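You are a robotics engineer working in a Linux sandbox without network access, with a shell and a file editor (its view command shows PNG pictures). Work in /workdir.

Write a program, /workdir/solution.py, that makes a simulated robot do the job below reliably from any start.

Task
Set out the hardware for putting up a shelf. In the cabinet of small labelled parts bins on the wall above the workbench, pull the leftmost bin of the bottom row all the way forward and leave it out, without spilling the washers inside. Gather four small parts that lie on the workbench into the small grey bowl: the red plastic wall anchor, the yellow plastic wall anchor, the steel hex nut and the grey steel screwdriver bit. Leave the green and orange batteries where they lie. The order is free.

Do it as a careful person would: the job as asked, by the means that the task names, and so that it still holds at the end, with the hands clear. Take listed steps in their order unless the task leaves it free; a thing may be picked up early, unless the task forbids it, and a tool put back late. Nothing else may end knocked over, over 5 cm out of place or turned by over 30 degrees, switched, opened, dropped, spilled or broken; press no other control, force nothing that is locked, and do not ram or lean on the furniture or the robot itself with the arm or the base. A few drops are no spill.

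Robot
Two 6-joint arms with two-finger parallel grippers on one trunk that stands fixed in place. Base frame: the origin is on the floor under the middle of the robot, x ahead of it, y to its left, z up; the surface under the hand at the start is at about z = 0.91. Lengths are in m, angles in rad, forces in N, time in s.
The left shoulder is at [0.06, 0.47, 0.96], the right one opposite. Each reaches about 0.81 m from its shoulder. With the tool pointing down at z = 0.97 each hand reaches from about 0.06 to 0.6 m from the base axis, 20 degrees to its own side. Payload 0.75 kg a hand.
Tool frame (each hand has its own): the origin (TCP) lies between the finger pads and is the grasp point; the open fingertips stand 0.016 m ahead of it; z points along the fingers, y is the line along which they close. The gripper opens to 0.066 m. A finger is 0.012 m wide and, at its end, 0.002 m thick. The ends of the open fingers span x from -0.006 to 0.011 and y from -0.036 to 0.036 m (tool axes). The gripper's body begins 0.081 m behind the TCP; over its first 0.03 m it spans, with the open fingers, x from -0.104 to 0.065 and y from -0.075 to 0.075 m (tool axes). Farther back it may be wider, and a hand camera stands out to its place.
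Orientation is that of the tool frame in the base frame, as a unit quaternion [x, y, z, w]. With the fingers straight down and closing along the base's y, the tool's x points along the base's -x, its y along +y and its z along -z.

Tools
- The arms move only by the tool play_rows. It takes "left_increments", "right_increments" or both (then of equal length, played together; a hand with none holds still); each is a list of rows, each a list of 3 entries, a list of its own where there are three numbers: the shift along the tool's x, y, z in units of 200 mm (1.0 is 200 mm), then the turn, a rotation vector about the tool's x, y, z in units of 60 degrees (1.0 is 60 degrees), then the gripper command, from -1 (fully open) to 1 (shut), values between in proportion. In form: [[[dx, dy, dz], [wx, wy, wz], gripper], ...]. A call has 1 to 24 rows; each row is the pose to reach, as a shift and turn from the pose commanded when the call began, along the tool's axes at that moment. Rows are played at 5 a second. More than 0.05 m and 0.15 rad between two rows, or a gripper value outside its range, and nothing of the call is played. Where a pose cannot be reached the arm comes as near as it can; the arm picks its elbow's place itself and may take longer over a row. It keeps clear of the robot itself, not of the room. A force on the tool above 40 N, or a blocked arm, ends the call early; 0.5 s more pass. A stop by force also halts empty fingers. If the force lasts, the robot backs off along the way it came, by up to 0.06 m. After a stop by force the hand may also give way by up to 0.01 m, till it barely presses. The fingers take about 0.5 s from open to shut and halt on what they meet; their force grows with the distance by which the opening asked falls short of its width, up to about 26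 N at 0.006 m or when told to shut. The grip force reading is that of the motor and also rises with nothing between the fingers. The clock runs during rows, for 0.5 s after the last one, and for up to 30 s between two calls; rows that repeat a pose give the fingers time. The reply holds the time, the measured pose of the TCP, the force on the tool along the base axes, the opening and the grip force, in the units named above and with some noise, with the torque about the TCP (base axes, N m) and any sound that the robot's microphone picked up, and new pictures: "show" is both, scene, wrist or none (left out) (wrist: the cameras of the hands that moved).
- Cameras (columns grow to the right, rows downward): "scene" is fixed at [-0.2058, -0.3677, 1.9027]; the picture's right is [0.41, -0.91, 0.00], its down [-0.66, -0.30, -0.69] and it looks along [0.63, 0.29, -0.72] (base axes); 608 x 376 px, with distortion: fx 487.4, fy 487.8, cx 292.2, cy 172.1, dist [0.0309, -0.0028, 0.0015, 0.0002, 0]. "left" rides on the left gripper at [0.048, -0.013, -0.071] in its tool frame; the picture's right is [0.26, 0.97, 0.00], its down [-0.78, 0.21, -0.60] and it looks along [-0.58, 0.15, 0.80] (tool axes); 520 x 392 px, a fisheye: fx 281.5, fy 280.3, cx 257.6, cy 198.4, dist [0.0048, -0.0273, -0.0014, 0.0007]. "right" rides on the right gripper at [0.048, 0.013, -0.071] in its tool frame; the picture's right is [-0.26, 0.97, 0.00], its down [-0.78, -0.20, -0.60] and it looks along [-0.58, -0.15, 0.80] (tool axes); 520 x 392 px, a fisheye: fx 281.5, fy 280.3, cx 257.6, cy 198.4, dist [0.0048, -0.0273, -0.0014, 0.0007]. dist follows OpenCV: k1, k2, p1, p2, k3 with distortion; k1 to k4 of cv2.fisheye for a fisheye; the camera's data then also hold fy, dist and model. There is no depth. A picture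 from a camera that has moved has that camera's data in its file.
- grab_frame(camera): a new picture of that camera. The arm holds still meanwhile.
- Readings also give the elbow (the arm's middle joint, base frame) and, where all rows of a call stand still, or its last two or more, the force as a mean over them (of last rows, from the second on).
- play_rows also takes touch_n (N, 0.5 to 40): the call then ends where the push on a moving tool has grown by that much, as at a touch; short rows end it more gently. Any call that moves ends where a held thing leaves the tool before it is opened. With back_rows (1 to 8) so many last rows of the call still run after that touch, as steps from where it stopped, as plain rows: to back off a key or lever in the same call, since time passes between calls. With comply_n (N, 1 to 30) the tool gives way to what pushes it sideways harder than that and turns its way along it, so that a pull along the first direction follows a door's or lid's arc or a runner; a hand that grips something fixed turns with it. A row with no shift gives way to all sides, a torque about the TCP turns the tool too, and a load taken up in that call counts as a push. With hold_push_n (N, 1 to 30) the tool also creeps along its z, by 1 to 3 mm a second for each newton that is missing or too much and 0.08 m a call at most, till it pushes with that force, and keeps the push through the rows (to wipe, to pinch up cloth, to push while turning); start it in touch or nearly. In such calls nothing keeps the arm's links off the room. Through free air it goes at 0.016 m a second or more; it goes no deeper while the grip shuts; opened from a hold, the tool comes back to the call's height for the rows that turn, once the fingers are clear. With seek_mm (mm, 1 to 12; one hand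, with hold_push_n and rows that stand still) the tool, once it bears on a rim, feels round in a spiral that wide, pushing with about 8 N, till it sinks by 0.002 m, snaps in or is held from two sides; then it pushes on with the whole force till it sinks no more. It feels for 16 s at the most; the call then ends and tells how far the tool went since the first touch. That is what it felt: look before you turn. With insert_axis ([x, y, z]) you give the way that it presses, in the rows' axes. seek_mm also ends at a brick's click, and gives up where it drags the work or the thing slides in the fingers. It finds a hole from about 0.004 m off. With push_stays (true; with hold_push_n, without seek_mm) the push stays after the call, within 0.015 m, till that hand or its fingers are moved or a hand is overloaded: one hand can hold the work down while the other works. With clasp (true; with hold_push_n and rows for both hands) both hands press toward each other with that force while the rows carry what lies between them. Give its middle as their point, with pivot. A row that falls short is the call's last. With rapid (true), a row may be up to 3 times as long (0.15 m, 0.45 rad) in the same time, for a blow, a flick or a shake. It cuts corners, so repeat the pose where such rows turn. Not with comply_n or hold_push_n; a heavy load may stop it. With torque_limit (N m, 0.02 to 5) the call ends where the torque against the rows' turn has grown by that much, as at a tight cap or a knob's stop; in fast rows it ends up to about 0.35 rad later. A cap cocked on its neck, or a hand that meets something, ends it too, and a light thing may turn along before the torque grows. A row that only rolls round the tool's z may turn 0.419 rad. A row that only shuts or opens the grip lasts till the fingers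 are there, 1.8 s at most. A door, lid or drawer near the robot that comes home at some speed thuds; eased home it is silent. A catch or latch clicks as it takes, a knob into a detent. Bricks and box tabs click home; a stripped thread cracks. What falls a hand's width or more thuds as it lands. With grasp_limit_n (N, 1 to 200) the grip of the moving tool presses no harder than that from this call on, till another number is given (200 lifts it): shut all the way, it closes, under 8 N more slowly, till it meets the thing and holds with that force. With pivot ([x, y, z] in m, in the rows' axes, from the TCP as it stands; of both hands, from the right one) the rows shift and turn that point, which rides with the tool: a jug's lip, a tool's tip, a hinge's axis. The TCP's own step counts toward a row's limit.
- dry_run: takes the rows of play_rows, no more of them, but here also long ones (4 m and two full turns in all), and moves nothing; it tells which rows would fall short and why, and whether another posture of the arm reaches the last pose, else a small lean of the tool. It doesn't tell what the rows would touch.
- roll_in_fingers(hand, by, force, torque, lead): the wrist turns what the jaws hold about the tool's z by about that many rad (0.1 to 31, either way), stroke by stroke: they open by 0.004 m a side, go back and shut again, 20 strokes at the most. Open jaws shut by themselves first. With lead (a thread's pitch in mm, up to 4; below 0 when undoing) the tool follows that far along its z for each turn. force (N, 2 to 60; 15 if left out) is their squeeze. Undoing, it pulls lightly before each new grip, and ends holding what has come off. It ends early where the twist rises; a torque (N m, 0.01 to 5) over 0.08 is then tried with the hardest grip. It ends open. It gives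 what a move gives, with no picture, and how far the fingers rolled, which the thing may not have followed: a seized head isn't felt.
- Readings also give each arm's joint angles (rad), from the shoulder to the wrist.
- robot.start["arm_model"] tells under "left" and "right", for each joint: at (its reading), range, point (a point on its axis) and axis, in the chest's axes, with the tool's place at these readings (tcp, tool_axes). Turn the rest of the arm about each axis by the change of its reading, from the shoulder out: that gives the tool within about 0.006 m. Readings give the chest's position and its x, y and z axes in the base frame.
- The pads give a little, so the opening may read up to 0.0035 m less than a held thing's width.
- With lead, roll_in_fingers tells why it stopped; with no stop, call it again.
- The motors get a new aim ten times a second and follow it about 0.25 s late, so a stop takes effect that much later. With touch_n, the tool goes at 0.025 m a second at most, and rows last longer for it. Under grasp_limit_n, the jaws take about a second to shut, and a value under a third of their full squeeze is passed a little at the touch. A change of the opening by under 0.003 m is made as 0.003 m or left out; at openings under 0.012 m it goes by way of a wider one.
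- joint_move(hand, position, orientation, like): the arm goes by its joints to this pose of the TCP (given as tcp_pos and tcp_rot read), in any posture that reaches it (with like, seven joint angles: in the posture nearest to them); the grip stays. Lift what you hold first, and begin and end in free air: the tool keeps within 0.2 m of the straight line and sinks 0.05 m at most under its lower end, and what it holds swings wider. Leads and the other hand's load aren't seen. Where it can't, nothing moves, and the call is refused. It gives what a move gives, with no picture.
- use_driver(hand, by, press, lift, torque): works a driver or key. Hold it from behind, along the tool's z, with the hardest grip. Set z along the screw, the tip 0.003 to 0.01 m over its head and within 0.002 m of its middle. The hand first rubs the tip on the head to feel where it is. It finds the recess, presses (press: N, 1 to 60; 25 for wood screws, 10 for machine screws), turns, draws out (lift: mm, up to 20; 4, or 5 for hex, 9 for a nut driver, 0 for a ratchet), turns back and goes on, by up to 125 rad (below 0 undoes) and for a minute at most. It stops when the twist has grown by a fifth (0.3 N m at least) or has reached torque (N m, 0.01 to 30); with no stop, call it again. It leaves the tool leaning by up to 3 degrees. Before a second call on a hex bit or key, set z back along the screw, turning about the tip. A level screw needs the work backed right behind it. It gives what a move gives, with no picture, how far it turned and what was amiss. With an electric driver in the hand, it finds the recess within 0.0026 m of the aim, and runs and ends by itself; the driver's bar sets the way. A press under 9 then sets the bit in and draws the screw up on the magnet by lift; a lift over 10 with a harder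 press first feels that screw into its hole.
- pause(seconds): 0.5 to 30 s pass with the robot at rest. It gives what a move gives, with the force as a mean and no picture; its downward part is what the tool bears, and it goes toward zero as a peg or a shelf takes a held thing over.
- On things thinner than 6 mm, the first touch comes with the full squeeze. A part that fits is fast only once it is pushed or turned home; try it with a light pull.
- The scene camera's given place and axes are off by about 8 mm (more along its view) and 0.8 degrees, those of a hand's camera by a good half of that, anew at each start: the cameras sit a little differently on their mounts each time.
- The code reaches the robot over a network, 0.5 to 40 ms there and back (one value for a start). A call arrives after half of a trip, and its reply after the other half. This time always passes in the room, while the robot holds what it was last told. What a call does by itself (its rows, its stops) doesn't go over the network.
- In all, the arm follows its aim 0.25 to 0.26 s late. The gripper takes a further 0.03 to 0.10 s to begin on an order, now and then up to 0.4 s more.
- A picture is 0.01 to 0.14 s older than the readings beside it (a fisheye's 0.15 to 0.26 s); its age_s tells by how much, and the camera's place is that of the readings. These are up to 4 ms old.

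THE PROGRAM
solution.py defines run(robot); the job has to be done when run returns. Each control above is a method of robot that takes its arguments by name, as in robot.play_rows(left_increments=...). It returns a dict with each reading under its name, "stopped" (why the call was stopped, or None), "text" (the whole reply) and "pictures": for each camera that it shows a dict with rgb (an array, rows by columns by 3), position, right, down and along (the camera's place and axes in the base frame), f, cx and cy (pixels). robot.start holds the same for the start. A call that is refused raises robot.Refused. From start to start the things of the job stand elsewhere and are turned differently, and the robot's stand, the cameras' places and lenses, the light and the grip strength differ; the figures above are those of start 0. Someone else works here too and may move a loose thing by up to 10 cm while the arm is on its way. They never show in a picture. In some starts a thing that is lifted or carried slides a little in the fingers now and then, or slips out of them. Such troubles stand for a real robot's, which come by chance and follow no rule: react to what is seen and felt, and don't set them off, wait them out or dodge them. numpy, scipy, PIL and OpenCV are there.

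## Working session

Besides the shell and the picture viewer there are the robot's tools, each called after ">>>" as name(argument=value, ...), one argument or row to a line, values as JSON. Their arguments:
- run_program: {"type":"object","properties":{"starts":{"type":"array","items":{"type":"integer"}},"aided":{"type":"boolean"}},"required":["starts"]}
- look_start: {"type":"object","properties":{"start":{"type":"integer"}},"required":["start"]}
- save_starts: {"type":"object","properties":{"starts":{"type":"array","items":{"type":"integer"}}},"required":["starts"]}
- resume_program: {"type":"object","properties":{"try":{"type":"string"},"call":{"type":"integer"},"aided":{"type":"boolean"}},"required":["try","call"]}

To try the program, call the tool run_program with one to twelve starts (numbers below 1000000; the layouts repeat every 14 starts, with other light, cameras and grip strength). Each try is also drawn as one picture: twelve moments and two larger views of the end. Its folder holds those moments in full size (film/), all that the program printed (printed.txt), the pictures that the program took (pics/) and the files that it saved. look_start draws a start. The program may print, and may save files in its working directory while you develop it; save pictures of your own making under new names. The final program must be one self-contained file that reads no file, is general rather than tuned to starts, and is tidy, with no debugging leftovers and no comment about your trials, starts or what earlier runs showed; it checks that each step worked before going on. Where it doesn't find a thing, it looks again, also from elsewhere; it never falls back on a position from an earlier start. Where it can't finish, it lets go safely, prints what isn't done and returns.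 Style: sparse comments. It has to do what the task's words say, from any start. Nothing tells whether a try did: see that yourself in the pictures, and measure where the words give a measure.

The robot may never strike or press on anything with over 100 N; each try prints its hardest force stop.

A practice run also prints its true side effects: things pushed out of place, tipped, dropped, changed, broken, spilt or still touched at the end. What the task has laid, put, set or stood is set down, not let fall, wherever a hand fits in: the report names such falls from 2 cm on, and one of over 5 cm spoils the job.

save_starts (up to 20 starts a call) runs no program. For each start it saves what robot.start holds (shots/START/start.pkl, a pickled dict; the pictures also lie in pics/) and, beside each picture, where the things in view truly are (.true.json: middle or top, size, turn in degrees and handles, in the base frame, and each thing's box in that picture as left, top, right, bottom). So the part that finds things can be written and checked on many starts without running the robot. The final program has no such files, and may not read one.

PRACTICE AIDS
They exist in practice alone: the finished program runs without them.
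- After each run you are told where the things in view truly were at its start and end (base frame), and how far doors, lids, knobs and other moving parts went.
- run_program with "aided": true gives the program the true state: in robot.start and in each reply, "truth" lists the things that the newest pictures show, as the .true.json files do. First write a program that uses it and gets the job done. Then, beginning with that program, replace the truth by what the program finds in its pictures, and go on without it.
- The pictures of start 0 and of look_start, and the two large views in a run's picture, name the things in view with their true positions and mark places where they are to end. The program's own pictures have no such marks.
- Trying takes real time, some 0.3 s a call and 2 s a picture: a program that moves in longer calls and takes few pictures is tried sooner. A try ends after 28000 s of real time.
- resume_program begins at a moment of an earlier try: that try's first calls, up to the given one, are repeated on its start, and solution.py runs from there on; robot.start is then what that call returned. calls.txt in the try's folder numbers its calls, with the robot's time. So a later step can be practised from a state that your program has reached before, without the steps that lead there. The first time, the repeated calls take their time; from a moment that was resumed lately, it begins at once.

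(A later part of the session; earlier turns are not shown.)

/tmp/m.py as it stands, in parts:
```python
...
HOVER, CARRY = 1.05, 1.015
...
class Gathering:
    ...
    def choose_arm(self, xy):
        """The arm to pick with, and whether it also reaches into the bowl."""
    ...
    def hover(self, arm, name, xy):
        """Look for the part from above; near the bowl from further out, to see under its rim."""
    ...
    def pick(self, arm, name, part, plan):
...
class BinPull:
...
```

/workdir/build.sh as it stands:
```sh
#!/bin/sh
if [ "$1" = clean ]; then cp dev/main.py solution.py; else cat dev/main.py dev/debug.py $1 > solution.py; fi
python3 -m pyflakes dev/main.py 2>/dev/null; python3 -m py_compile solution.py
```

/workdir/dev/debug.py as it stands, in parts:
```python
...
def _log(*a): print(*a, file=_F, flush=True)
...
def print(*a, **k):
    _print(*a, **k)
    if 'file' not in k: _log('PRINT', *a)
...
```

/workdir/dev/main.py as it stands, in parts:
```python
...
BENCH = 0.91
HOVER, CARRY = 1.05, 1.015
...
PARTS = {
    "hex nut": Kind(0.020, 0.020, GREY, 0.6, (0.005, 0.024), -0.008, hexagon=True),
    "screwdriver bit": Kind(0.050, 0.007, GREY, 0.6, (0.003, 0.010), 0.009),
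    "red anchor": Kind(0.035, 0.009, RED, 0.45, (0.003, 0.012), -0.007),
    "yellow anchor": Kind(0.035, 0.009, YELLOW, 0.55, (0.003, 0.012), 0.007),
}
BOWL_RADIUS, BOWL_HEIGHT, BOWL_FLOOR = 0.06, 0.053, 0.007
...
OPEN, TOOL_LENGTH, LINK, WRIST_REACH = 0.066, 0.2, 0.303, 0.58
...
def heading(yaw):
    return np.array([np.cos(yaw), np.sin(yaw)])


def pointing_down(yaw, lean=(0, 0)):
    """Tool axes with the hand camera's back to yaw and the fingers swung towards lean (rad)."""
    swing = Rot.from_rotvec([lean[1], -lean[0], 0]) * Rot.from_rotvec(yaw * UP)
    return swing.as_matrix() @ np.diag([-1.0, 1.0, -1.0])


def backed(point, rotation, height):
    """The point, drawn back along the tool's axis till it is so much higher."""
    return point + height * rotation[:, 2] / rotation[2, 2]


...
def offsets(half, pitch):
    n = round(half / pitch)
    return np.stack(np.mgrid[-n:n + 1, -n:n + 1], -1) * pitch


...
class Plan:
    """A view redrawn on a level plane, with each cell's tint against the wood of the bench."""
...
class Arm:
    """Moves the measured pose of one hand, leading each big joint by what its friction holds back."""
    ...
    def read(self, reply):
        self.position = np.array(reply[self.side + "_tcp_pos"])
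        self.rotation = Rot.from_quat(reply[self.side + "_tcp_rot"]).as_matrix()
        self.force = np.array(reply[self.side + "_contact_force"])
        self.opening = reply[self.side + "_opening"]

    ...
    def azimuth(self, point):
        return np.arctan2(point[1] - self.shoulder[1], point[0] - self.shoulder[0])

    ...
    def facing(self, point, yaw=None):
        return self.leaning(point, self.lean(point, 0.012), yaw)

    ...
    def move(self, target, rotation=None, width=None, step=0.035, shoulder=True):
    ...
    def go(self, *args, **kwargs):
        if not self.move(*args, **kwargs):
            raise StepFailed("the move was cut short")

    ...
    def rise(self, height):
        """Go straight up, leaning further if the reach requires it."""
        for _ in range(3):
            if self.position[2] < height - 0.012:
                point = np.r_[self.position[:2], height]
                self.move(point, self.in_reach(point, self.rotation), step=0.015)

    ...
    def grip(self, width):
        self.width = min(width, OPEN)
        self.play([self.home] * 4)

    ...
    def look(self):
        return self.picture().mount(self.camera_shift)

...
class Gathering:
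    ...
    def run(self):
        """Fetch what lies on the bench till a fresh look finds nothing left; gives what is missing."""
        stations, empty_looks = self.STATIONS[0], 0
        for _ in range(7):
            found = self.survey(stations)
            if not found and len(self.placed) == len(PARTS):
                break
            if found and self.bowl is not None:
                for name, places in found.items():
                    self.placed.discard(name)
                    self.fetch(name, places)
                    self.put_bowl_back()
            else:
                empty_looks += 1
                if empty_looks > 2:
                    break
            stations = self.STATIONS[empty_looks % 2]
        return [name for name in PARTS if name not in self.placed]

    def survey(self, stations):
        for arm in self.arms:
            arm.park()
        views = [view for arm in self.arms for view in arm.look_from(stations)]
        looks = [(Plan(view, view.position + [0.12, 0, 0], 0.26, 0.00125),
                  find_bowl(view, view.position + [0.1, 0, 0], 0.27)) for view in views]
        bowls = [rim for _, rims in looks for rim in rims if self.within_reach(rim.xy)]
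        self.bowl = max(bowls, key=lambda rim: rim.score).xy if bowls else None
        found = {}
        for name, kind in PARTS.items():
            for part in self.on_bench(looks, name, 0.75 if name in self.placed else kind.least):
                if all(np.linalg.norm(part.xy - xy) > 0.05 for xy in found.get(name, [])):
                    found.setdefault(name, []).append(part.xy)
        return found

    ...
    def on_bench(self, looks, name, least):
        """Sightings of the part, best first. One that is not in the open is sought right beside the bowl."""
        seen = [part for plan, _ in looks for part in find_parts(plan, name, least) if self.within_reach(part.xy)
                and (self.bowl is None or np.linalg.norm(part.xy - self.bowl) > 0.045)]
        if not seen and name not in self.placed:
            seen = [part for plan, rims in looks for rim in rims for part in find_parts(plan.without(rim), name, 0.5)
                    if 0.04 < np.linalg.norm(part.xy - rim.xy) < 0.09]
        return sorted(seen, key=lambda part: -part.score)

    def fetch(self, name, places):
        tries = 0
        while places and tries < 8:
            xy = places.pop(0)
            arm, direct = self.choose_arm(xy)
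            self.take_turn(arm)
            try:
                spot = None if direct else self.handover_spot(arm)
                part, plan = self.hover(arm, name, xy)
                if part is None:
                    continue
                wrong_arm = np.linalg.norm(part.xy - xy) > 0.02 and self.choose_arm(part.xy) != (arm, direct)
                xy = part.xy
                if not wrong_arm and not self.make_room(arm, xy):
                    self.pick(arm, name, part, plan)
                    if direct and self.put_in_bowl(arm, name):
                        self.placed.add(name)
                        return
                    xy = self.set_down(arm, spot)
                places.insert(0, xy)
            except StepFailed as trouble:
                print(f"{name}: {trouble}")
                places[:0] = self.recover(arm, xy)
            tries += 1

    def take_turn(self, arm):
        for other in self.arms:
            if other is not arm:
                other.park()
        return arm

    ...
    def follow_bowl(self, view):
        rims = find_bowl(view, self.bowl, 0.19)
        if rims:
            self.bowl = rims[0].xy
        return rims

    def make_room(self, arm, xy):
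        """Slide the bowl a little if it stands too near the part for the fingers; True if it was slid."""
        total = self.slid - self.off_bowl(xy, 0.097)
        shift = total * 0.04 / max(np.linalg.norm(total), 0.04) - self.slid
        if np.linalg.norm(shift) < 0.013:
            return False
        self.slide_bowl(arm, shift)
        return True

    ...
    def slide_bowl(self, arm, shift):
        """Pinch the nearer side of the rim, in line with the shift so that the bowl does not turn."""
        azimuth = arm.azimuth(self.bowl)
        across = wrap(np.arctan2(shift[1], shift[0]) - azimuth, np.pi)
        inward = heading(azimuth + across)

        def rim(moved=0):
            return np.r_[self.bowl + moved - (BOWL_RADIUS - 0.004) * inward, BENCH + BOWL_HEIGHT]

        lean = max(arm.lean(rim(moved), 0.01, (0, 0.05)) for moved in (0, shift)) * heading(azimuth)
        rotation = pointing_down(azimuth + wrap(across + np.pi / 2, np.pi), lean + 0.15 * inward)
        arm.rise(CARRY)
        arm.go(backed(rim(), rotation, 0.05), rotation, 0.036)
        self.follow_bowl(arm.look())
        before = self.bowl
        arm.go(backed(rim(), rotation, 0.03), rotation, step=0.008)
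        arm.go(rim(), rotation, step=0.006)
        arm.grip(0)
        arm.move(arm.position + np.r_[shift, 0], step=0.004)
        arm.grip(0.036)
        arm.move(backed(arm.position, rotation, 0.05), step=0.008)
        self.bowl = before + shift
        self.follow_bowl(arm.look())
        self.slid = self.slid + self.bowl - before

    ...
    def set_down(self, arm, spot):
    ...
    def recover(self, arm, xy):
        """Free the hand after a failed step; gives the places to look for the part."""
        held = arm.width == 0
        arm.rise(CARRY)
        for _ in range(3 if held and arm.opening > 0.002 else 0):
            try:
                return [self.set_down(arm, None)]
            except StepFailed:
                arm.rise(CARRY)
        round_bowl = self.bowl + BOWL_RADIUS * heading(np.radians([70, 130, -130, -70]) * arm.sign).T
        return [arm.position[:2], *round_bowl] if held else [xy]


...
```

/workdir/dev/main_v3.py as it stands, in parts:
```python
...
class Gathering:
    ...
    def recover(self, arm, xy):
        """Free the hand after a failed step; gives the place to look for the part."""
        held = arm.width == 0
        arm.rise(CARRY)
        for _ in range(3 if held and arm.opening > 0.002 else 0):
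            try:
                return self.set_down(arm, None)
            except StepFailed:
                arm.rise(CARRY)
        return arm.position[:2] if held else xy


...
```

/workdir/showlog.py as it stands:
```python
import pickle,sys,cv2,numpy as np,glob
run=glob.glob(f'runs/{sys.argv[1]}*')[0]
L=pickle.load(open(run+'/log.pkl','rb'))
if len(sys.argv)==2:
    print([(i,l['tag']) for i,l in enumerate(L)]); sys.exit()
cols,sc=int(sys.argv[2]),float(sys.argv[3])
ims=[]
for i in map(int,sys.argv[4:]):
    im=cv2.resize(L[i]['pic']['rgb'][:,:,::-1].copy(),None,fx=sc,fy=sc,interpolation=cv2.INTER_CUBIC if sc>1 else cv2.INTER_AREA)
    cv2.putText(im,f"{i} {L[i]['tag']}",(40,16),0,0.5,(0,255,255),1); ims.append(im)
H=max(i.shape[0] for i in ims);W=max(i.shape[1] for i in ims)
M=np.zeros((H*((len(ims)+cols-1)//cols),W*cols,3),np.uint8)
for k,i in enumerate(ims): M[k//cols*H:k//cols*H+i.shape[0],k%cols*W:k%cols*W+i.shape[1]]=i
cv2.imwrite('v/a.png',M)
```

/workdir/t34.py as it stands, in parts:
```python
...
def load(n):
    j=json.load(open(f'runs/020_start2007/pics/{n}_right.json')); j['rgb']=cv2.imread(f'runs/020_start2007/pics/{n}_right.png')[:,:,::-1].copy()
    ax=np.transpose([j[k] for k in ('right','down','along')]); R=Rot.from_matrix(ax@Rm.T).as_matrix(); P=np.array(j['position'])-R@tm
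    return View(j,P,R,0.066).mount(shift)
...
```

>>> resume_program(
  try="020_start2001",
  call=204,
  aided=true,
)

```text
start 2001: the program ran to its end; ended at 266 s after 3 calls; force stops 0; side effects: none; picture: runs/022_start2001/film.png
truly, at the start (base frame, m): grommets drawer middle [0.826, -0.574, 1.146], slid to 0.0 (shut 0.0, open 0.09); wall anchor middle [0.372, -0.007, 0.914], turned -94.0 degrees; small bowl middle [0.376, -0.16, 0.937], turned 167.0 degrees; wall anchor middle [0.353, 0.219, 0.914], turned -55.0 degrees; hex nut middle [0.357, -0.287, 0.914], turned 117.0 degrees; driver bit middle [0.411, -0.269, 0.914], turned 138.0 degrees; dehydrator dial middle [0.528, 0.48, 1.12], turned to 0.0 degrees (shut 0.0, open 120.0); left bracket screw head middle [0.38, -0.75, 0.97], turned to 0.0 degrees (shut 0.0, open 360.0); AA battery middle [0.508, -0.331, 0.917], turned -16.0 degrees; AA battery middle [0.471, -0.28, 0.917], turned -66.0 degrees; top drying tray middle [0.642, 0.58, 1.029], slid to 0.0 (shut 0.0, open 0.2); empty can middle [0.635, -0.52, 0.975], turned -110.0 degrees; middle bracket screw head middle [0.38, -0.81, 0.97], turned to 0.0 degrees (shut 0.0, open 360.0); AA battery middle [0.519, -0.241, 0.917], turned 147.0 degrees; middle drying tray middle [0.642, 0.58, 0.967], slid to 0.0 (shut 0.0, open 0.2); empty can middle [0.635, -0.61, 0.975], turned 30.0 degrees
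truly, at the end (base frame, m): grommets drawer middle [0.826, -0.574, 1.146], slid to 0.0 (shut 0.0, open 0.09); wall anchor middle [0.381, -0.197, 0.929], turned -42.0 degrees; small bowl middle [0.376, -0.19, 0.937], turned 169.0 degrees; wall anchor middle [0.402, -0.154, 0.914], turned 54.0 degrees; hex nut middle [0.38, -0.195, 0.921], turned 139.0 degrees; driver bit middle [0.362, -0.177, 0.92], turned -44.0 degrees; AA battery middle [0.514, -0.133, 0.917], turned -55.0 degrees; AA battery middle [0.543, -0.192, 0.917], turned 43.0 degrees; spare drill battery middle [0.495, 0.03, 0.934], turned -85.0 degrees; AA battery middle [0.471, -0.28, 0.917], turned -66.0 degrees; AA battery middle [0.519, -0.241, 0.917], turned 147.0 degrees; dehydrator dial middle [0.528, 0.48, 1.12], turned to 0.0 degrees (shut 0.0, open 120.0); AA battery middle [0.58, -0.12, 0.917], turned -90.0 degrees; AA battery middle [0.508, -0.331, 0.917], turned -16.0 degrees; workbench top drawer middle [0.495, 0.05, 0.754], slid to 0.0 (shut 0.0, open 0.42); AA battery charger middle [0.705, -0.08, 0.926], turned -90.0 degrees
truly, parts that move: grommets drawer slides from 0 (shut) to 90 (open) mm: 0 at the start, 0 to 0 on the way, 0 at the end; dehydrator dial turns from 0 (shut) to 120 (open) degrees: 0 at the start, 0 to 0 on the way, 0 at the end; left bracket screw head turns from 0 (shut) to 360 (open) degrees: 0 at the start, 0 to 0 on the way, 0 at the end; top drying tray slides from 0 (shut) to 200 (open) mm: 0 at the start, 0 to 0 on the way, 0 at the end; middle bracket screw head turns from 0 (shut) to 360 (open) degrees: 0 at the start, 0 to 0 on the way, 0 at the end; middle drying tray slides from 0 (shut) to 200 (open) mm: 0 at the start, 0 to 0 on the way, 0 at the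 end; test key slides from 0 (shut) to 2 (open) mm: -0 at the start, -0 to -0 on the way, -0 at the end; workbench top drawer slides from 0 (shut) to 420 (open) mm: 0 at the start, 0 to 0 on the way, 0 at the end
time_s: 263.2
left_tcp_pos: [0.2987, 0.4741, 1.1539]
left_tcp_rot: [-0.003, 1.0, -0.018, -0.001]
left_contact_force: [0.2, 0.3, 0.4]
left_ft_torque: [-0.03, 0.01, 0.01]
left_opening: 0.0208
left_grip_force: 0.1
left_joint angles: [-0.047, -0.347, 0.0, 1.609, 0.038, 1.883, -0.031]
left_elbow: [0.0139, 0.468, 1.2621]
right_tcp_pos: [0.3689, -0.1234, 1.0165]
right_tcp_rot: [0.737, -0.676, 0.001, -0.011]
right_contact_force: [-0.1, -0.2, -0.4]
right_ft_torque: [-0.08, -0.03, -0.01]
right_opening: 0.0
right_grip_force: 18.3
right_joint angles: [0.845, 0.353, 0.0, 1.234, -0.003, 1.532, -0.812]
right_elbow: [0.1662, -0.3511, 1.221]
right joints allow a turn about the tool's z of: [3.84, -2.094]
chest position: [-0.0001, 0.0001, 0.96]
chest axes: [[1.0, 0.0, 0.0], [0.0, 1.0, 0.0], [0.0, 0.0, 1.0]]
heard: thud
stopped in row 8 (right hand): the held thing left the tool; the commanded pose is now the measured one
time_s: 265.8
left_tcp_pos: [0.2987, 0.4741, 1.1539]
left_tcp_rot: [-0.003, 1.0, -0.018, -0.001]
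left_contact_force: [0.3, -0.4, -0.6]
left_mean force: [0.05, -0.1, -0.08]
left_ft_torque: [-0.01, -0.02, 0.04]
left_opening: 0.0208
left_grip_force: 0.1
left_joint angles: [-0.047, -0.347, 0.0, 1.609, 0.038, 1.883, -0.031]
left_elbow: [0.0139, 0.468, 1.2621]
right_tcp_pos: [0.3688, -0.1233, 1.0165]
right_tcp_rot: [0.737, -0.676, 0.001, -0.011]
right_contact_force: [0.5, 0.6, 0.4]
right_mean force: [0.29, -0.1, 0.19]
right_ft_torque: [-0.07, -0.01, 0.03]
right_opening: 0.0
right_grip_force: 18.0
right_joint angles: [0.845, 0.353, 0.0, 1.234, -0.003, 1.532, -0.812]
right_elbow: [0.1662, -0.3511, 1.221]
chest position: [-0.0001, 0.0001, 0.96]
chest axes: [[1.0, 0.0, 0.0], [0.0, 1.0, 0.0], [0.0, 0.0, 1.0]]
[('wall anchor', None), ('wall anchor', None)]
[('wall anchor', None), ('wall anchor', None)]
```

```bash
cd /workdir; python3 - <<'EOF'
import json,glob,numpy as np
for s in range(20):
    T={}
    for f in glob.glob(f'shots/{s}/**/*.true.json',recursive=True):
        j=json.load(open(f)); 
        for t in (j if isinstance(j,list) else j.get('things',j)):
            T[(t['name'],tuple(t.get('middle',t.get('top',()))))]=t
    b=[k[1] for k in T if 'small bowl' in k[0]]
    bat=[np.array(k[1][:2]) for k in T if k[0]=='AA battery']
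    dr=[k[1] for k in T if 'top drawer' in k[0]]
    dd=[(T[k].get('size')) for k in T if 'workbench top drawer' in k[0]]
    print(s,b,'nearest battery %.3f'%min([np.linalg.norm(x-b[0][:2]) for x in bat]) if b and bat else '',dr,dd)
EOF
cat dev/faults2.py; cat dev/faults.py
```

```text
0 [()] nearest battery 0.000 [] []
1 [()] nearest battery 0.000 [] []
2 [()] nearest battery 0.000 [] []
3 [()] nearest battery 0.000 [] []
4 [()] nearest battery 0.000 [] []
5 [()] nearest battery 0.000 [] []
6 [()] nearest battery 0.000 [] []
7 [()] nearest battery 0.000 [] []
8 [()] nearest battery 0.000 [] []
9 [()] nearest battery 0.000 [] []
10 [()] nearest battery 0.000 [] []
11 [()] nearest battery 0.000 [] []
12 [()] nearest battery 0.000 [] []
13 [()] nearest battery 0.000 [] []
14 [()] nearest battery 0.000 [] []
15 [()] nearest battery 0.000 [] []
16 [()] nearest battery 0.000 [] []
17 [()] nearest battery 0.000 [] []
18 [()] nearest battery 0.000 [] []
19 [()] nearest battery 0.000 [] []

_S = {}
_put = Gathering.put_in_bowl
def _f_put(s, arm, name):
    if 'rng' not in _S: _S['rng'] = np.random.default_rng(int(arm.robot.start['pictures']['scene']['rgb'].sum()) % 9973)
    r = _S['rng']
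    if name not in _S:
        _S[name] = 1
        d = arm.position[:2] - s.bowl
        xy = s.bowl + r.uniform(0.06, 0.075) * heading(np.arctan2(d[1], d[0]) + r.uniform(-0.3, 0.3))
        rot = arm.facing(np.r_[xy, CARRY]); p = np.r_[xy - (rot @ FINGERTIP)[:2], CARRY]
        arm.go(p, rot); _log('PRINT fault: drop', name, xy - s.bowl); arm.grip(0.03); arm.grip(0); s.check_held(arm)
    return _put(s, arm, name)
Gathering.put_in_bowl = _f_put

_S = {'n': 0}
def _rng(robot):
    if 'rng' not in _S: _S['rng'] = np.random.default_rng(int(robot.start['pictures']['scene']['rgb'].sum()) % 9973)
    return _S['rng']
_survey, _put, _pick, _fetch = Gathering.survey, Gathering.put_in_bowl, Gathering.pick, Gathering.fetch
def _f_survey(s, st):
    found = _survey(s, st); r = _rng(s.arms[0].robot)
    if not _S.get('surveyed'):
        _S['surveyed'] = True
        for n in found:
            found[n][0] = found[n][0] + 0.1 * heading(r.uniform(0, 6.3)); _log('PRINT fault: survey', n, found[n][0])
    return found
def _f_put(s, arm, name):
    r = _rng(arm.robot); _S['n'] += 1
    if _S['n'] in (1, 2, 4):
        s.bowl = s.bowl + 0.1 * heading(r.uniform(0, 6.3)); _log('PRINT fault: bowl', s.bowl)
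    if _S['n'] == 3:
        _log('PRINT fault: drop', name); arm.grip(0.03); arm.grip(0)
    return _put(s, arm, name)
Gathering.survey, Gathering.put_in_bowl = _f_survey, _f_put
```

```bash
cd /workdir; head -c 700 shots/0/pics/000_scene.true.json; echo; python3 - <<'EOF'
import json,glob,numpy as np
for s in range(20):
    T={}
    for f in glob.glob(f'shots/{s}/**/*.true.json',recursive=True):
        j=json.load(open(f)); 
        for t in j:
            p=[v for k,v in t.items() if k.startswith(('middle','top'))]
            T[(t['name'],tuple(p[0]))]=t
    b=[k[1] for k in T if 'small bowl' in k[0]]
    bat=[np.array(k[1][:2]) for k in T if k[0]=='AA battery']
    dr=[k[1] for k in T if 'top drawer' in k[0]]
    print(s,b,'nearest battery %.3f'%min([np.linalg.norm(x-b[0][:2]) for x in bat]) if b and bat else '',dr)
EOF
```

```text
{"time_s": 0.0, "things": [{"name": "grommets drawer", "centre": [0.826, -0.474, 1.146], "handles": [[0.757, -0.474, 1.142]], "moves": "slides", "axis": [-1.0, 0.0, 0.0], "now": 0.0, "shut_open": [0.0, 0.09], "box": [486, 114, 526, 142]}, {"name": "wall anchor", "centre": [0.274, 0.031, 0.914], "size": [0.009, 0.035, 0.01], "yaw": 142.0, "tilt": 2, "foot_top_z": [0.909, 0.92], "box": [214, 270, 223, 284]}, {"name": "small bowl", "centre": [0.381, -0.07, 0.937], "size": [0.12, 0.12, 0.053], "yaw": -175.0, "tilt": 0, "foot_top_z": [0.91, 0.963], "box": [251, 224, 303, 270]}, {"name": "wall anchor", "centre": [0.291, 0.177, 0.914], "size": [0.009, 0.035, 0.01], "yaw": -153.0, "tilt": 2, "foot_tTraceback (most recent call last):
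  File "<stdin>", line 7, in <module>
AttributeError: 'str' object has no attribute 'items'
```

```bash
cd /workdir; python3 - <<'EOF'
import json,glob,numpy as np
for s in range(20):
    T={}
    for f in glob.glob(f'shots/{s}/**/*.true.json',recursive=True):
        for t in json.load(open(f))['things']: T[(t['name'],tuple(t['centre']))]=t
    b=[k[1] for k in T if 'small bowl' in k[0]]
    bat=[np.array(k[1][:2]) for k in T if k[0]=='AA battery']
    dr=[k[1] for k in T if 'top drawer' in k[0]]
    parts=[k[1][0] for k in T if k[0] in('wall anchor','hex nut','driver bit')]
    cab=[k[1][0] for k in T if 'grommets' in k[0]]
    print(s,b,'nearest battery %.3f'%min([np.linalg.norm(x-b[0][:2]) for x in bat]) if b and bat else '',dr,'parts x',min(parts),max(parts),cab)
EOF
```

```text
0 [(0.381, -0.07, 0.937)] nearest battery 0.142 [] parts x 0.274 0.469 [0.826]
1 [(0.312, -0.062, 0.937)] nearest battery 0.198 [] parts x 0.299 0.344 [0.826]
2 [(0.369, -0.036, 0.937)] nearest battery 0.176 [] parts x 0.272 0.428 [0.826]
3 [(0.396, -0.022, 0.937)] nearest battery 0.194 [] parts x 0.274 0.465 [0.826]
4 [(0.328, -0.04, 0.937)] nearest battery 0.200 [] parts x 0.342 0.391 [0.826]
5 [(0.36, -0.029, 0.937)] nearest battery 0.187 [] parts x 0.278 0.399 [0.826]
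6 [(0.364, -0.116, 0.937)] nearest battery 0.194 [] parts x 0.378 0.402 [0.826]
7 [(0.327, -0.097, 0.937)] nearest battery 0.166 [] parts x 0.282 0.397 [0.826]
8 [(0.391, -0.067, 0.937)] nearest battery 0.138 [] parts x 0.289 0.369 [0.826]
9 [(0.386, -0.022, 0.937)] nearest battery 0.179 [] parts x 0.273 0.429 [0.826]
10 [(0.348, -0.002, 0.937)] nearest battery 0.216 [] parts x 0.33 0.413 [0.826]
11 [(0.368, -0.021, 0.937)] nearest battery 0.189 [] parts x 0.289 0.448 [0.826]
12 [(0.329, -0.049, 0.937)] nearest battery 0.193 [] parts x 0.288 0.417 [0.826]
13 [(0.376, -0.16, 0.937)] nearest battery 0.153 [] parts x 0.353 0.411 [0.826]
14 [(0.381, -0.07, 0.937)] nearest battery 0.142 [] parts x 0.274 0.469 [0.826]
15 [(0.312, -0.062, 0.937)] nearest battery 0.198 [] parts x 0.299 0.344 [0.826]
16 [(0.369, -0.036, 0.937)] nearest battery 0.176 [] parts x 0.272 0.428 [0.826]
17 [(0.396, -0.022, 0.937)] nearest battery 0.194 [] parts x 0.274 0.465 [0.826]
18 [(0.328, -0.04, 0.937)] nearest battery 0.200 [] parts x 0.342 0.391 [0.826]
19 [(0.36, -0.029, 0.937)] nearest battery 0.187 [] parts x 0.278 0.399 [0.826]
```

```bash
cd /workdir; cp dev/main.py dev/main_v4.py; python3 - <<'EOF'
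s=open('dev/main.py').read()
def rep(old,new):
    global s
    assert s.count(old)==1,(s.count(old),old)
    s=s.replace(old,new)
rep(s[s.index('        stations, empty_looks = self.STATIONS[0], 0\n'):s.index('    def survey(')],
'''        empty_looks = 0
        for _ in range(7):
            found = self.survey(self.STATIONS[empty_looks % 2])
            if not found and not self.missing():
                break
            if not found or self.bowl is None:
                empty_looks += 1
                if empty_looks > 2:
                    break
                if empty_looks < 2 or self.bowl is None:
                    continue
                found = {name: [] for name in self.missing()}
            for name, places in found.items():
                self.placed.discard(name)
                self.fetch(name, places)
                self.put_bowl_back()
        return self.missing()

    def missing(self):
        return [name for name in PARTS if name not in self.placed]

''')
rep("if 0.04 < np.linalg.norm(part.xy - rim.xy) < 0.09]","if 0.028 < np.linalg.norm(part.xy - rim.xy) < 0.09]")
rep('''        tries = 0
        while places and tries < 8:
            xy = places.pop(0)
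''','''        for _ in range(10):
            places = places or self.uncover(name)
            if not places:
                return
            xy = places.pop(0)
''')
rep("not self.make_room(arm, xy):","not self.make_room(xy):")
rep('''                places[:0] = self.recover(arm, xy)
            tries += 1
''','''                places.insert(0, self.recover(arm, xy))
''')
rep(s[s.index('    def make_room('):s.index('        azimuth = arm.azimuth(self.bowl)\n        across')],
'''    def uncover(self, name):
        """Peer in under the bowl's rim from all sides, and slide it off the part; gives the part's place, if any."""
        for outward in heading(np.radians([180, -120, -60, 0, 60, 120])).T:
            point = np.r_[self.bowl + 0.11 * outward, CARRY]
            arm = self.take_turn(min(self.arms, key=lambda arm: np.linalg.norm(point - arm.shoulder)))
            rotation = arm.facing(point)
            aim = (np.r_[self.bowl, BENCH] - point) @ rotation
            turn = np.clip(np.arctan2(aim[1], -aim[0]), -2.6, 2.6)
            arm.rise(CARRY)
            arm.move(point, rotation, OPEN)
            arm.move(point, arm.facing(point, arm.azimuth(point) + turn))
            view = arm.look()
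            arm.move(point, rotation)
            parts = self.on_bench([(Plan(view, self.bowl, 0.15, 0.001), self.follow_bowl(view))], name,
                                  PARTS[name].least)
            if parts:
                self.make_room(parts[0].xy)
                return [parts[0].xy]
        return []

    def make_room(self, xy):
        """Slide the bowl aside, mostly along the bench's edge, if it is too near the part; True if it was tried."""
        totals = offsets(0.06, 0.004).reshape(-1, 2)
        shifts = totals[(np.linalg.norm(totals, axis=1) < 0.061) & (np.abs(totals[:, 0]) < 0.037)] - self.slid
        shifts = shifts[shifts @ (self.bowl - xy) > -0.0002]
        lack = np.maximum(0.097 - np.linalg.norm(self.bowl + shifts - xy, axis=1), 0)
        shift = shifts[np.argmin(3 * lack + np.linalg.norm(shifts, axis=1))]
        if np.linalg.norm(shift) < 0.013:
            return False
        self.slide_bowl(shift)
        return True

    def put_bowl_back(self):
        for _ in range(2):
            if np.linalg.norm(self.slid) > 0.018:
                self.slide_bowl(-self.slid)

    def slide_bowl(self, shift):
        """Pinch the nearer side of the rim, in line with the shift so that the bowl does not turn."""
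        arm = self.take_turn(min(self.arms, key=self.bowl_lean))
''')
rep('''        arm.go(backed(rim(), rotation, 0.05), rotation, 0.036)
        self.follow_bowl(arm.look())
        before = self.bowl
        arm.go(backed(rim(), rotation, 0.03), rotation, step=0.008)
        arm.go(rim(), rotation, step=0.006)
        arm.grip(0)
        arm.move(arm.position + np.r_[shift, 0], step=0.004)
        arm.grip(0.036)
        arm.move(backed(arm.position, rotation, 0.05), step=0.008)
        self.bowl = before + shift
        self.follow_bowl(arm.look())
''','''        if not arm.move(backed(rim(), rotation, 0.05), rotation, 0.036) or not self.follow_bowl(arm.look()):
            return
        before = self.bowl
        if arm.move(backed(rim(), rotation, 0.03), rotation, step=0.008) and arm.move(rim(), rotation, step=0.006):
            arm.grip(0)
            arm.move(arm.position + np.r_[shift, 0], step=0.004)
            arm.grip(0.036)
            self.bowl = before + shift
        arm.move(backed(arm.position, rotation, 0.05), step=0.008)
        self.follow_bowl(arm.look())
''')
rep('''        """Free the hand after a failed step; gives the places to look for the part."""''','''        """Free the hand after a failed step; gives the place to look for the part."""''')
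rep("                return [self.set_down(arm, None)]","                return self.set_down(arm, None)")
rep('''        round_bowl = self.bowl + BOWL_RADIUS * heading(np.radians([70, 130, -130, -70]) * arm.sign).T
        return [arm.position[:2], *round_bowl] if held else [xy]
''','''        return arm.position[:2] if held else xy
''')
open('dev/main.py','w').write(s)
EOF
grep -h -A6 "slide_bowl" runs/01[789]*/log.txt | grep -A4 "PIC.*slide_bowl" | grep -c find_bowl; grep -h "PIC.*slide_bowl" runs/01[789]*/log.txt | wc -l
```

```text
32
32
```

```bash
cd /workdir; python3 - <<'EOF'
s=open('dev/main.py').read()
a=s.index('        totals = offsets(0.06, 0.004)'); b=s.index('        if np.linalg.norm(shift) < 0.013:')
s=s[:a]+'''
        def cost(shift):
            total = self.slid + shift
            too_far = max(0, np.linalg.norm(total) - 0.06, abs(total[0]) - 0.036)
            too_near = max(0, 0.097 - np.linalg.norm(self.bowl + shift - xy))
            return np.linalg.norm(shift) + 3 * too_near + 10 * too_far + (shift @ (xy - self.bowl) > 0)

        shift = min(offsets(0.06, 0.004).reshape(-1, 2), key=cost)
'''+s[b:]
open('dev/main.py','w').write(s)
EOF
cat > dev/resume.py <<'EOF'

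def _run(robot):
    arms = [Arm(robot, side) for side in ("right", "left")]
    for a in arms:
        a.home = np.array([0.3005, 0.47 * a.sign, 1.158]), pointing_down(0)
    g = Gathering(arms); g.placed = set(PARTS) - {"yellow anchor"}
    print(g.survey(g.STATIONS[0]))
    g.slid = np.array([0, -0.03])
    g.fetch("yellow anchor", [np.array([0.369, -0.123])]); g.put_bowl_back()
    print(g.placed)
EOF
./build.sh dev/resume.py
```

```text
(no output)
```

>>> resume_program(
  try="020_start2001",
  call=204,
)

```text
start 2001: the program ran to its end; ended at 389 s after 57 calls; force stops 0; side effects: none; picture: runs/023_start2001/film.png
truly, at the start (base frame, m): grommets drawer middle [0.826, -0.574, 1.146], slid to 0.0 (shut 0.0, open 0.09); wall anchor middle [0.372, -0.007, 0.914], turned -94.0 degrees; small bowl middle [0.376, -0.16, 0.937], turned 167.0 degrees; wall anchor middle [0.353, 0.219, 0.914], turned -55.0 degrees; hex nut middle [0.357, -0.287, 0.914], turned 117.0 degrees; driver bit middle [0.411, -0.269, 0.914], turned 138.0 degrees; dehydrator dial middle [0.528, 0.48, 1.12], turned to 0.0 degrees (shut 0.0, open 120.0); left bracket screw head middle [0.38, -0.75, 0.97], turned to 0.0 degrees (shut 0.0, open 360.0); AA battery middle [0.508, -0.331, 0.917], turned -16.0 degrees; AA battery middle [0.471, -0.28, 0.917], turned -66.0 degrees; top drying tray middle [0.642, 0.58, 1.029], slid to 0.0 (shut 0.0, open 0.2); empty can middle [0.635, -0.52, 0.975], turned -110.0 degrees; middle bracket screw head middle [0.38, -0.81, 0.97], turned to 0.0 degrees (shut 0.0, open 360.0); AA battery middle [0.519, -0.241, 0.917], turned 147.0 degrees; middle drying tray middle [0.642, 0.58, 0.967], slid to 0.0 (shut 0.0,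 open 0.2); empty can middle [0.635, -0.61, 0.975], turned 30.0 degrees
truly, at the end (base frame, m): grommets drawer middle [0.826, -0.574, 1.146], slid to 0.0 (shut 0.0, open 0.09); wall anchor middle [0.385, -0.17, 0.929], turned -43.0 degrees; small bowl middle [0.38, -0.165, 0.937], turned 168.0 degrees; wall anchor middle [0.368, -0.161, 0.921], turned -46.0 degrees; hex nut middle [0.384, -0.168, 0.921], turned 138.0 degrees; driver bit middle [0.367, -0.151, 0.92], turned -45.0 degrees; AA battery middle [0.471, -0.28, 0.917], turned -66.0 degrees; AA battery middle [0.519, -0.241, 0.917], turned 147.0 degrees; AA battery middle [0.514, -0.133, 0.917], turned -55.0 degrees; AA battery middle [0.543, -0.192, 0.917], turned 43.0 degrees; AA battery middle [0.508, -0.331, 0.917], turned -16.0 degrees; dehydrator dial middle [0.528, 0.48, 1.12], turned to 0.0 degrees (shut 0.0, open 120.0); AA battery middle [0.58, -0.12, 0.917], turned -90.0 degrees; spare drill battery middle [0.495, 0.03, 0.934], turned -85.0 degrees; test key middle [0.662, -0.332, 0.933], slid to -0.0 (shut 0.0, open 0.002); battery tester middle [0.688, -0.31, 0.927], turned -90.0 degrees
truly, parts that move: grommets drawer slides from 0 (shut) to 90 (open) mm: 0 at the start, 0 to 0 on the way, 0 at the end; dehydrator dial turns from 0 (shut) to 120 (open) degrees: 0 at the start, 0 to 0 on the way, 0 at the end; left bracket screw head turns from 0 (shut) to 360 (open) degrees: 0 at the start, 0 to 0 on the way, 0 at the end; top drying tray slides from 0 (shut) to 200 (open) mm: 0 at the start, 0 to 0 on the way, 0 at the end; middle bracket screw head turns from 0 (shut) to 360 (open) degrees: 0 at the start, 0 to 0 on the way, 0 at the end; middle drying tray slides from 0 (shut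) to 200 (open) mm: 0 at the start, 0 to 0 on the way, 0 at the end; test key slides from 0 (shut) to 2 (open) mm: -0 at the start, -0 to -0 on the way, -0 at the end; bottom drying tray slides from 0 (shut) to 200 (open) mm: 0 at the start, 0 to 0 on the way, 0 at the end
{}
{'hex nut', 'red anchor', 'screwdriver bit'}
```

```bash
cd /workdir; grep -v fit_edges runs/023_start2001/log.txt | sed -n 28,140p | cut -c1-190; python3 showlog.py 023_start2001 4 0.75 8 9 10 11 12 13 14 15 16
```

```text
22 PIC 8 hover<fetch 
    find_bowl 0.61 [ 370.  -190.4]
23 r uncover<fetch t312 [ 262.6 -189.9 1016.9] e [2.6 0.5 1.9] L [ 1  1 -1] lean 0 d431 F [13 -1  4] 0.0656 
24 r uncover<fetch t314 [ 256.9 -191.8 1015.4] e [-3.1 -1.4  0.4] L [ 1  1 -1] lean 0 d426 F [14  1  6] 0.0656 
25 PIC 9 uncover<fetch 
26 r uncover<fetch t317 [ 261.5 -190.  1016.3] e [1.5 0.4 1.3] L [-1 -1  1] lean 1 d428 F [-10   1  -6] 0.0656 
    find_bowl 0.95 [ 366.3 -197.3]
27 r uncover<fetch t320 [ 312.3 -290.  1013.9] e [ 1.   2.6 -1.1] L [-1  1 -1] lean 0 d401 F [14  0  6] 0.0656 
28 r uncover<fetch t321 [ 310.4 -295.3 1015.4] e [-0.9 -2.7  0.4] L [-1  1 -1] lean 0 d398 F [14 -1  5] 0.0656 
29 PIC 10 uncover<fetch 
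30 r uncover<fetch t323 [ 311.3 -292.  1016.4] e [0.  0.6 1.4] L [ 1 -1  1] lean 0 d400 F [-8  0 -4] 0.0656 
    find_bowl 0.99 [ 377.1 -193. ]
31 r uncover<fetch t325 [ 431.9 -290.1 1010.8] e [-0.2 -1.9 -4.2] L [-1 -1  1] lean 1 d484 F [-14   0  -8] 0.0656 
32 r uncover<fetch t328 [ 433.3 -286.2 1012.4] e [ 1.2  2.  -2.6] L [ 1 -1  1] lean 0 d488 F [-11   0  -7] 0.0656 
33 PIC 11 uncover<fetch 
34 r uncover<fetch t333 [ 430.5 -288.9 1016.6] e [-1.6 -0.7  1.6] L [ 1  1 -1] lean 0 d486 F [ 9 -1 -2] 0.0656 
    find_bowl 0.75 [ 377.5 -182.7]
35 r uncover<fetch t335 [ 490.1 -184.  1012.8] e [ 2.6 -1.3 -2.2] L [ 1 -1  1] lean 3 d566 F [-22  -1  -5] 0.0656 
37 r uncover<fetch t342 [ 486.5 -182.1 1016.8] e [-1.   0.6  1.8] L [ 1  1 -1] lean 3 d566 F [18  0  0] 0.0656 
38 PIC 12 uncover<fetch 
39 r uncover<fetch t347 [ 485.8 -180.9 1015.9] e [-1.7  1.8  0.9] L [ 1  1 -1] lean 3 d565 F [19  0  1] 0.0656 
40 r uncover<fetch t349 [ 435.6  -88.6 1013.5] e [ 3.1 -1.2 -1.5] L [ 1 -1  1] lean 8 d567 F [-22   0  -4] 0.0656 
42 r uncover<fetch t355 [ 431.8  -86.9 1014.3] e [-0.7  0.5 -0.7] L [ 1  1 -1] lean 8 d565 F [25 -1  2] 0.0656 
43 PIC 13 uncover<fetch 
44 r uncover<fetch t361 [ 433.3  -85.8 1023.7] e [0.8 1.6 8.7] L [1 1 1] lean 9 d567 F [24  0  4] 0.0656 
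    find_bowl 0.74 [ 368.  -185.7]
45 r uncover<fetch t364 [ 315.   -91.7 1008.4] e [ 2.  -1.3 -6.6] L [ 1  1 -1] lean 1 d522 F [21  0  3] 0.0656 
46 r uncover<fetch t368 [ 310.9  -90.6 1017.9] e [-2.1 -0.2  2.9] L [1 1 1] lean 0 d522 F [12  0  0] 0.0656 
47 PIC 14 uncover<fetch 
48 r uncover<fetch t373 [ 312.6  -89.9 1013.6] e [-0.4  0.5 -1.4] L [ 1 -1  1] lean 0 d522 F [-12   0  -3] 0.0656 
    find_bowl 1.00 [ 365.  -190.6]
49 r slide_bowl<put_bowl_back t377 [ 364.5 -255.7 1012.4] e [-0.5 -1.5 -0.6] L [-1  1 -1] lean 9 d437 F [14  0  6] 0.0358 
50 PIC 15 slide_bowl<put_bowl_back 
    find_bowl 0.56 [ 376.1 -190.8]
51 r slide_bowl<put_bowl_back t379 [ 376.1 -252.   994.8] e [-0.  -0.6  1.8] L [-1 -1 -1] lean 9 d435 F [-1  0  6] 0.0358 
52 r slide_bowl<put_bowl_back t381 [ 377.8 -247.3  962.2] e [ 1.7 -0.5 -0.8] L [ 1 -1 -1] lean 9 d421 F [-1  0  5] 0.0358 
53 r grip<slide_bowl t382 [ 377.4 -246.9  961.6] e [ 1.3 -0.1 -1.4] L [ 1 -1 -1] lean 9 d421 F [ 0 -1 10] 0.0045 
54 r slide_bowl<put_bowl_back t385 [ 380.3 -217.9  964.8] e [ 2.9 -1.   3.2] L [ 1 -1  1] lean 9 d436 F [-13  -1  -3] 0.0038 
55 r grip<slide_bowl t386 [ 379.1 -216.2  962.4] e [1.7 0.7 0.8] L [ 1 -1  1] lean 9 d437 F [-11  -1  -6] 0.0358 
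56 r slide_bowl<put_bowl_back t388 [ 379.1 -223.8 1011.5] e [ 0.  -0.  -0.9] L [-1  1  1] lean 9 d457 F [ 4  1 -7] 0.0358 
57 PIC 16 slide_bowl<put_bowl_back 
    find_bowl 0.50 [ 379.9 -165.3]
PRINT {'hex nut', 'red anchor', 'screwdriver bit'}
```

View /workdir/v/a.png

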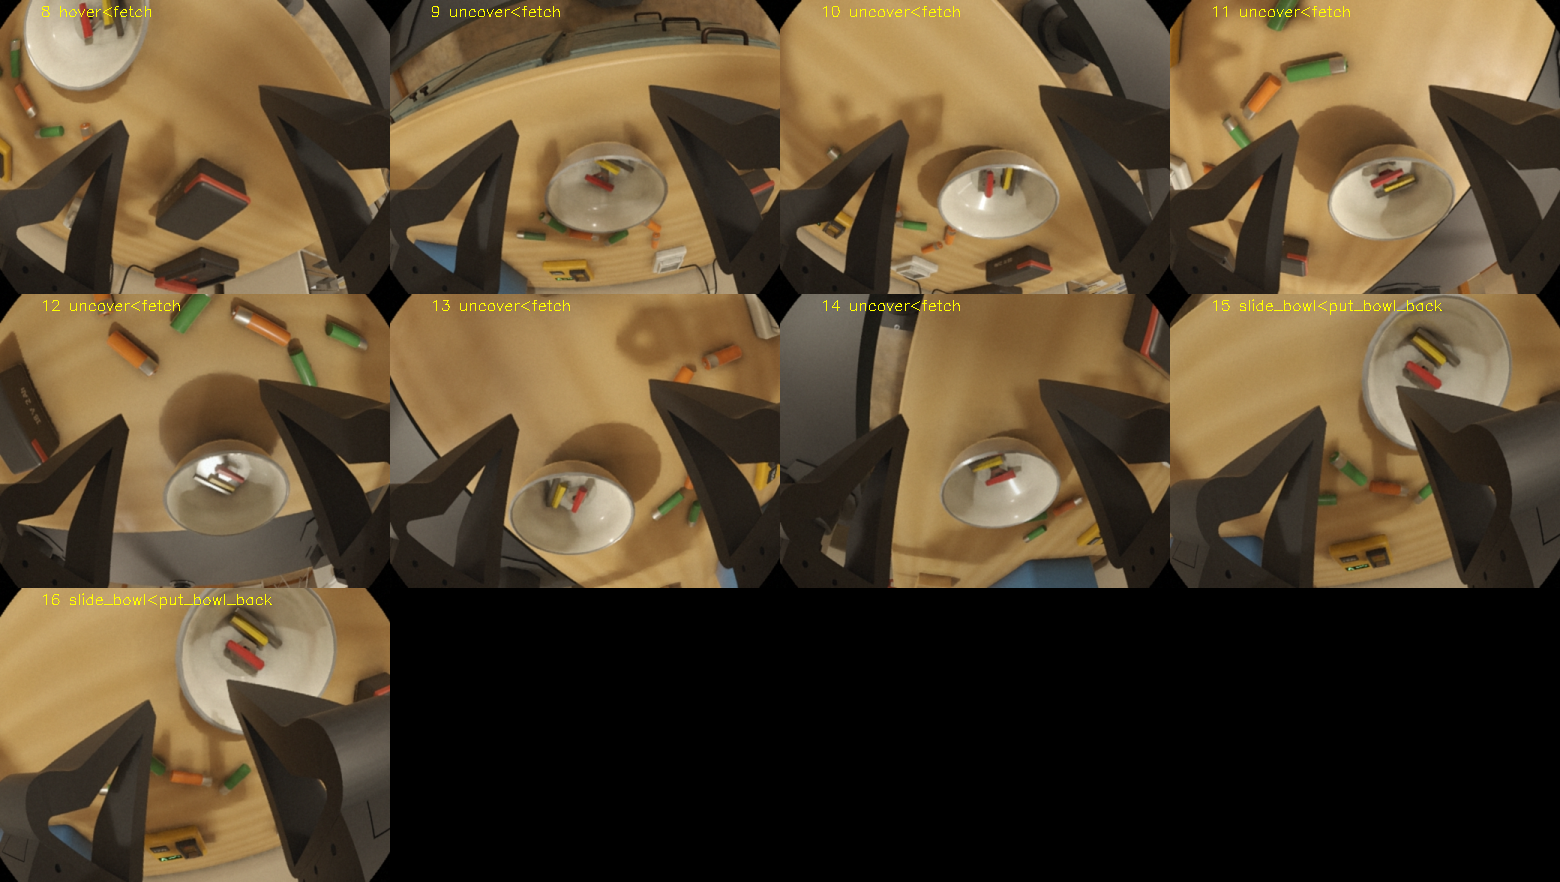

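```bash
cd /workdir; cat > dev/faults3.py <<'EOF'

_S = {}
_put = Gathering.put_in_bowl
_grasp = Gathering.pick
def _f_fetch(s, name, places, _fetch=Gathering.fetch):
    if 'rng' not in _S: _S['rng'] = np.random.default_rng(int(s.arms[0].robot.start['pictures']['scene']['rgb'].sum()) % 9973)
    r = _S['rng']
    if name not in _S and places and s.choose_arm(places[0])[1]:
        _S[name] = 1
        b = r.uniform(-2.0, 2.0); out = heading(b)
        s.slide_bowl(-0.058 * out)
        arm = s.take_turn(s.choose_arm(places[0])[0])
        try:
            part, plan = s.hover(arm, name, places[0]); s.pick(arm, name, part, plan)
            p = np.r_[s.bowl + 0.03 * out, HOVER]; arm.go(p, arm.facing(p)); s.follow_bowl(arm.look())
            rad = r.uniform(0.098, 0.112)
            s.set_down(arm, s.bowl + rad * out)
            s.slide_bowl(-s.slid)
            _log('PRINT fault: hidden', name, 'bearing %.0f r %.3f' % (np.degrees(b), rad - 0.058), s.slid)
            places = []
        except (StepFailed, AttributeError) as e:
            _log('PRINT fault failed', e); arm.rise(CARRY)
    return _fetch(s, name, places)
Gathering.fetch = _f_fetch
BinPull.run = lambda s: True
EOF
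./build.sh dev/faults3.py
```

```text
(no output)
```

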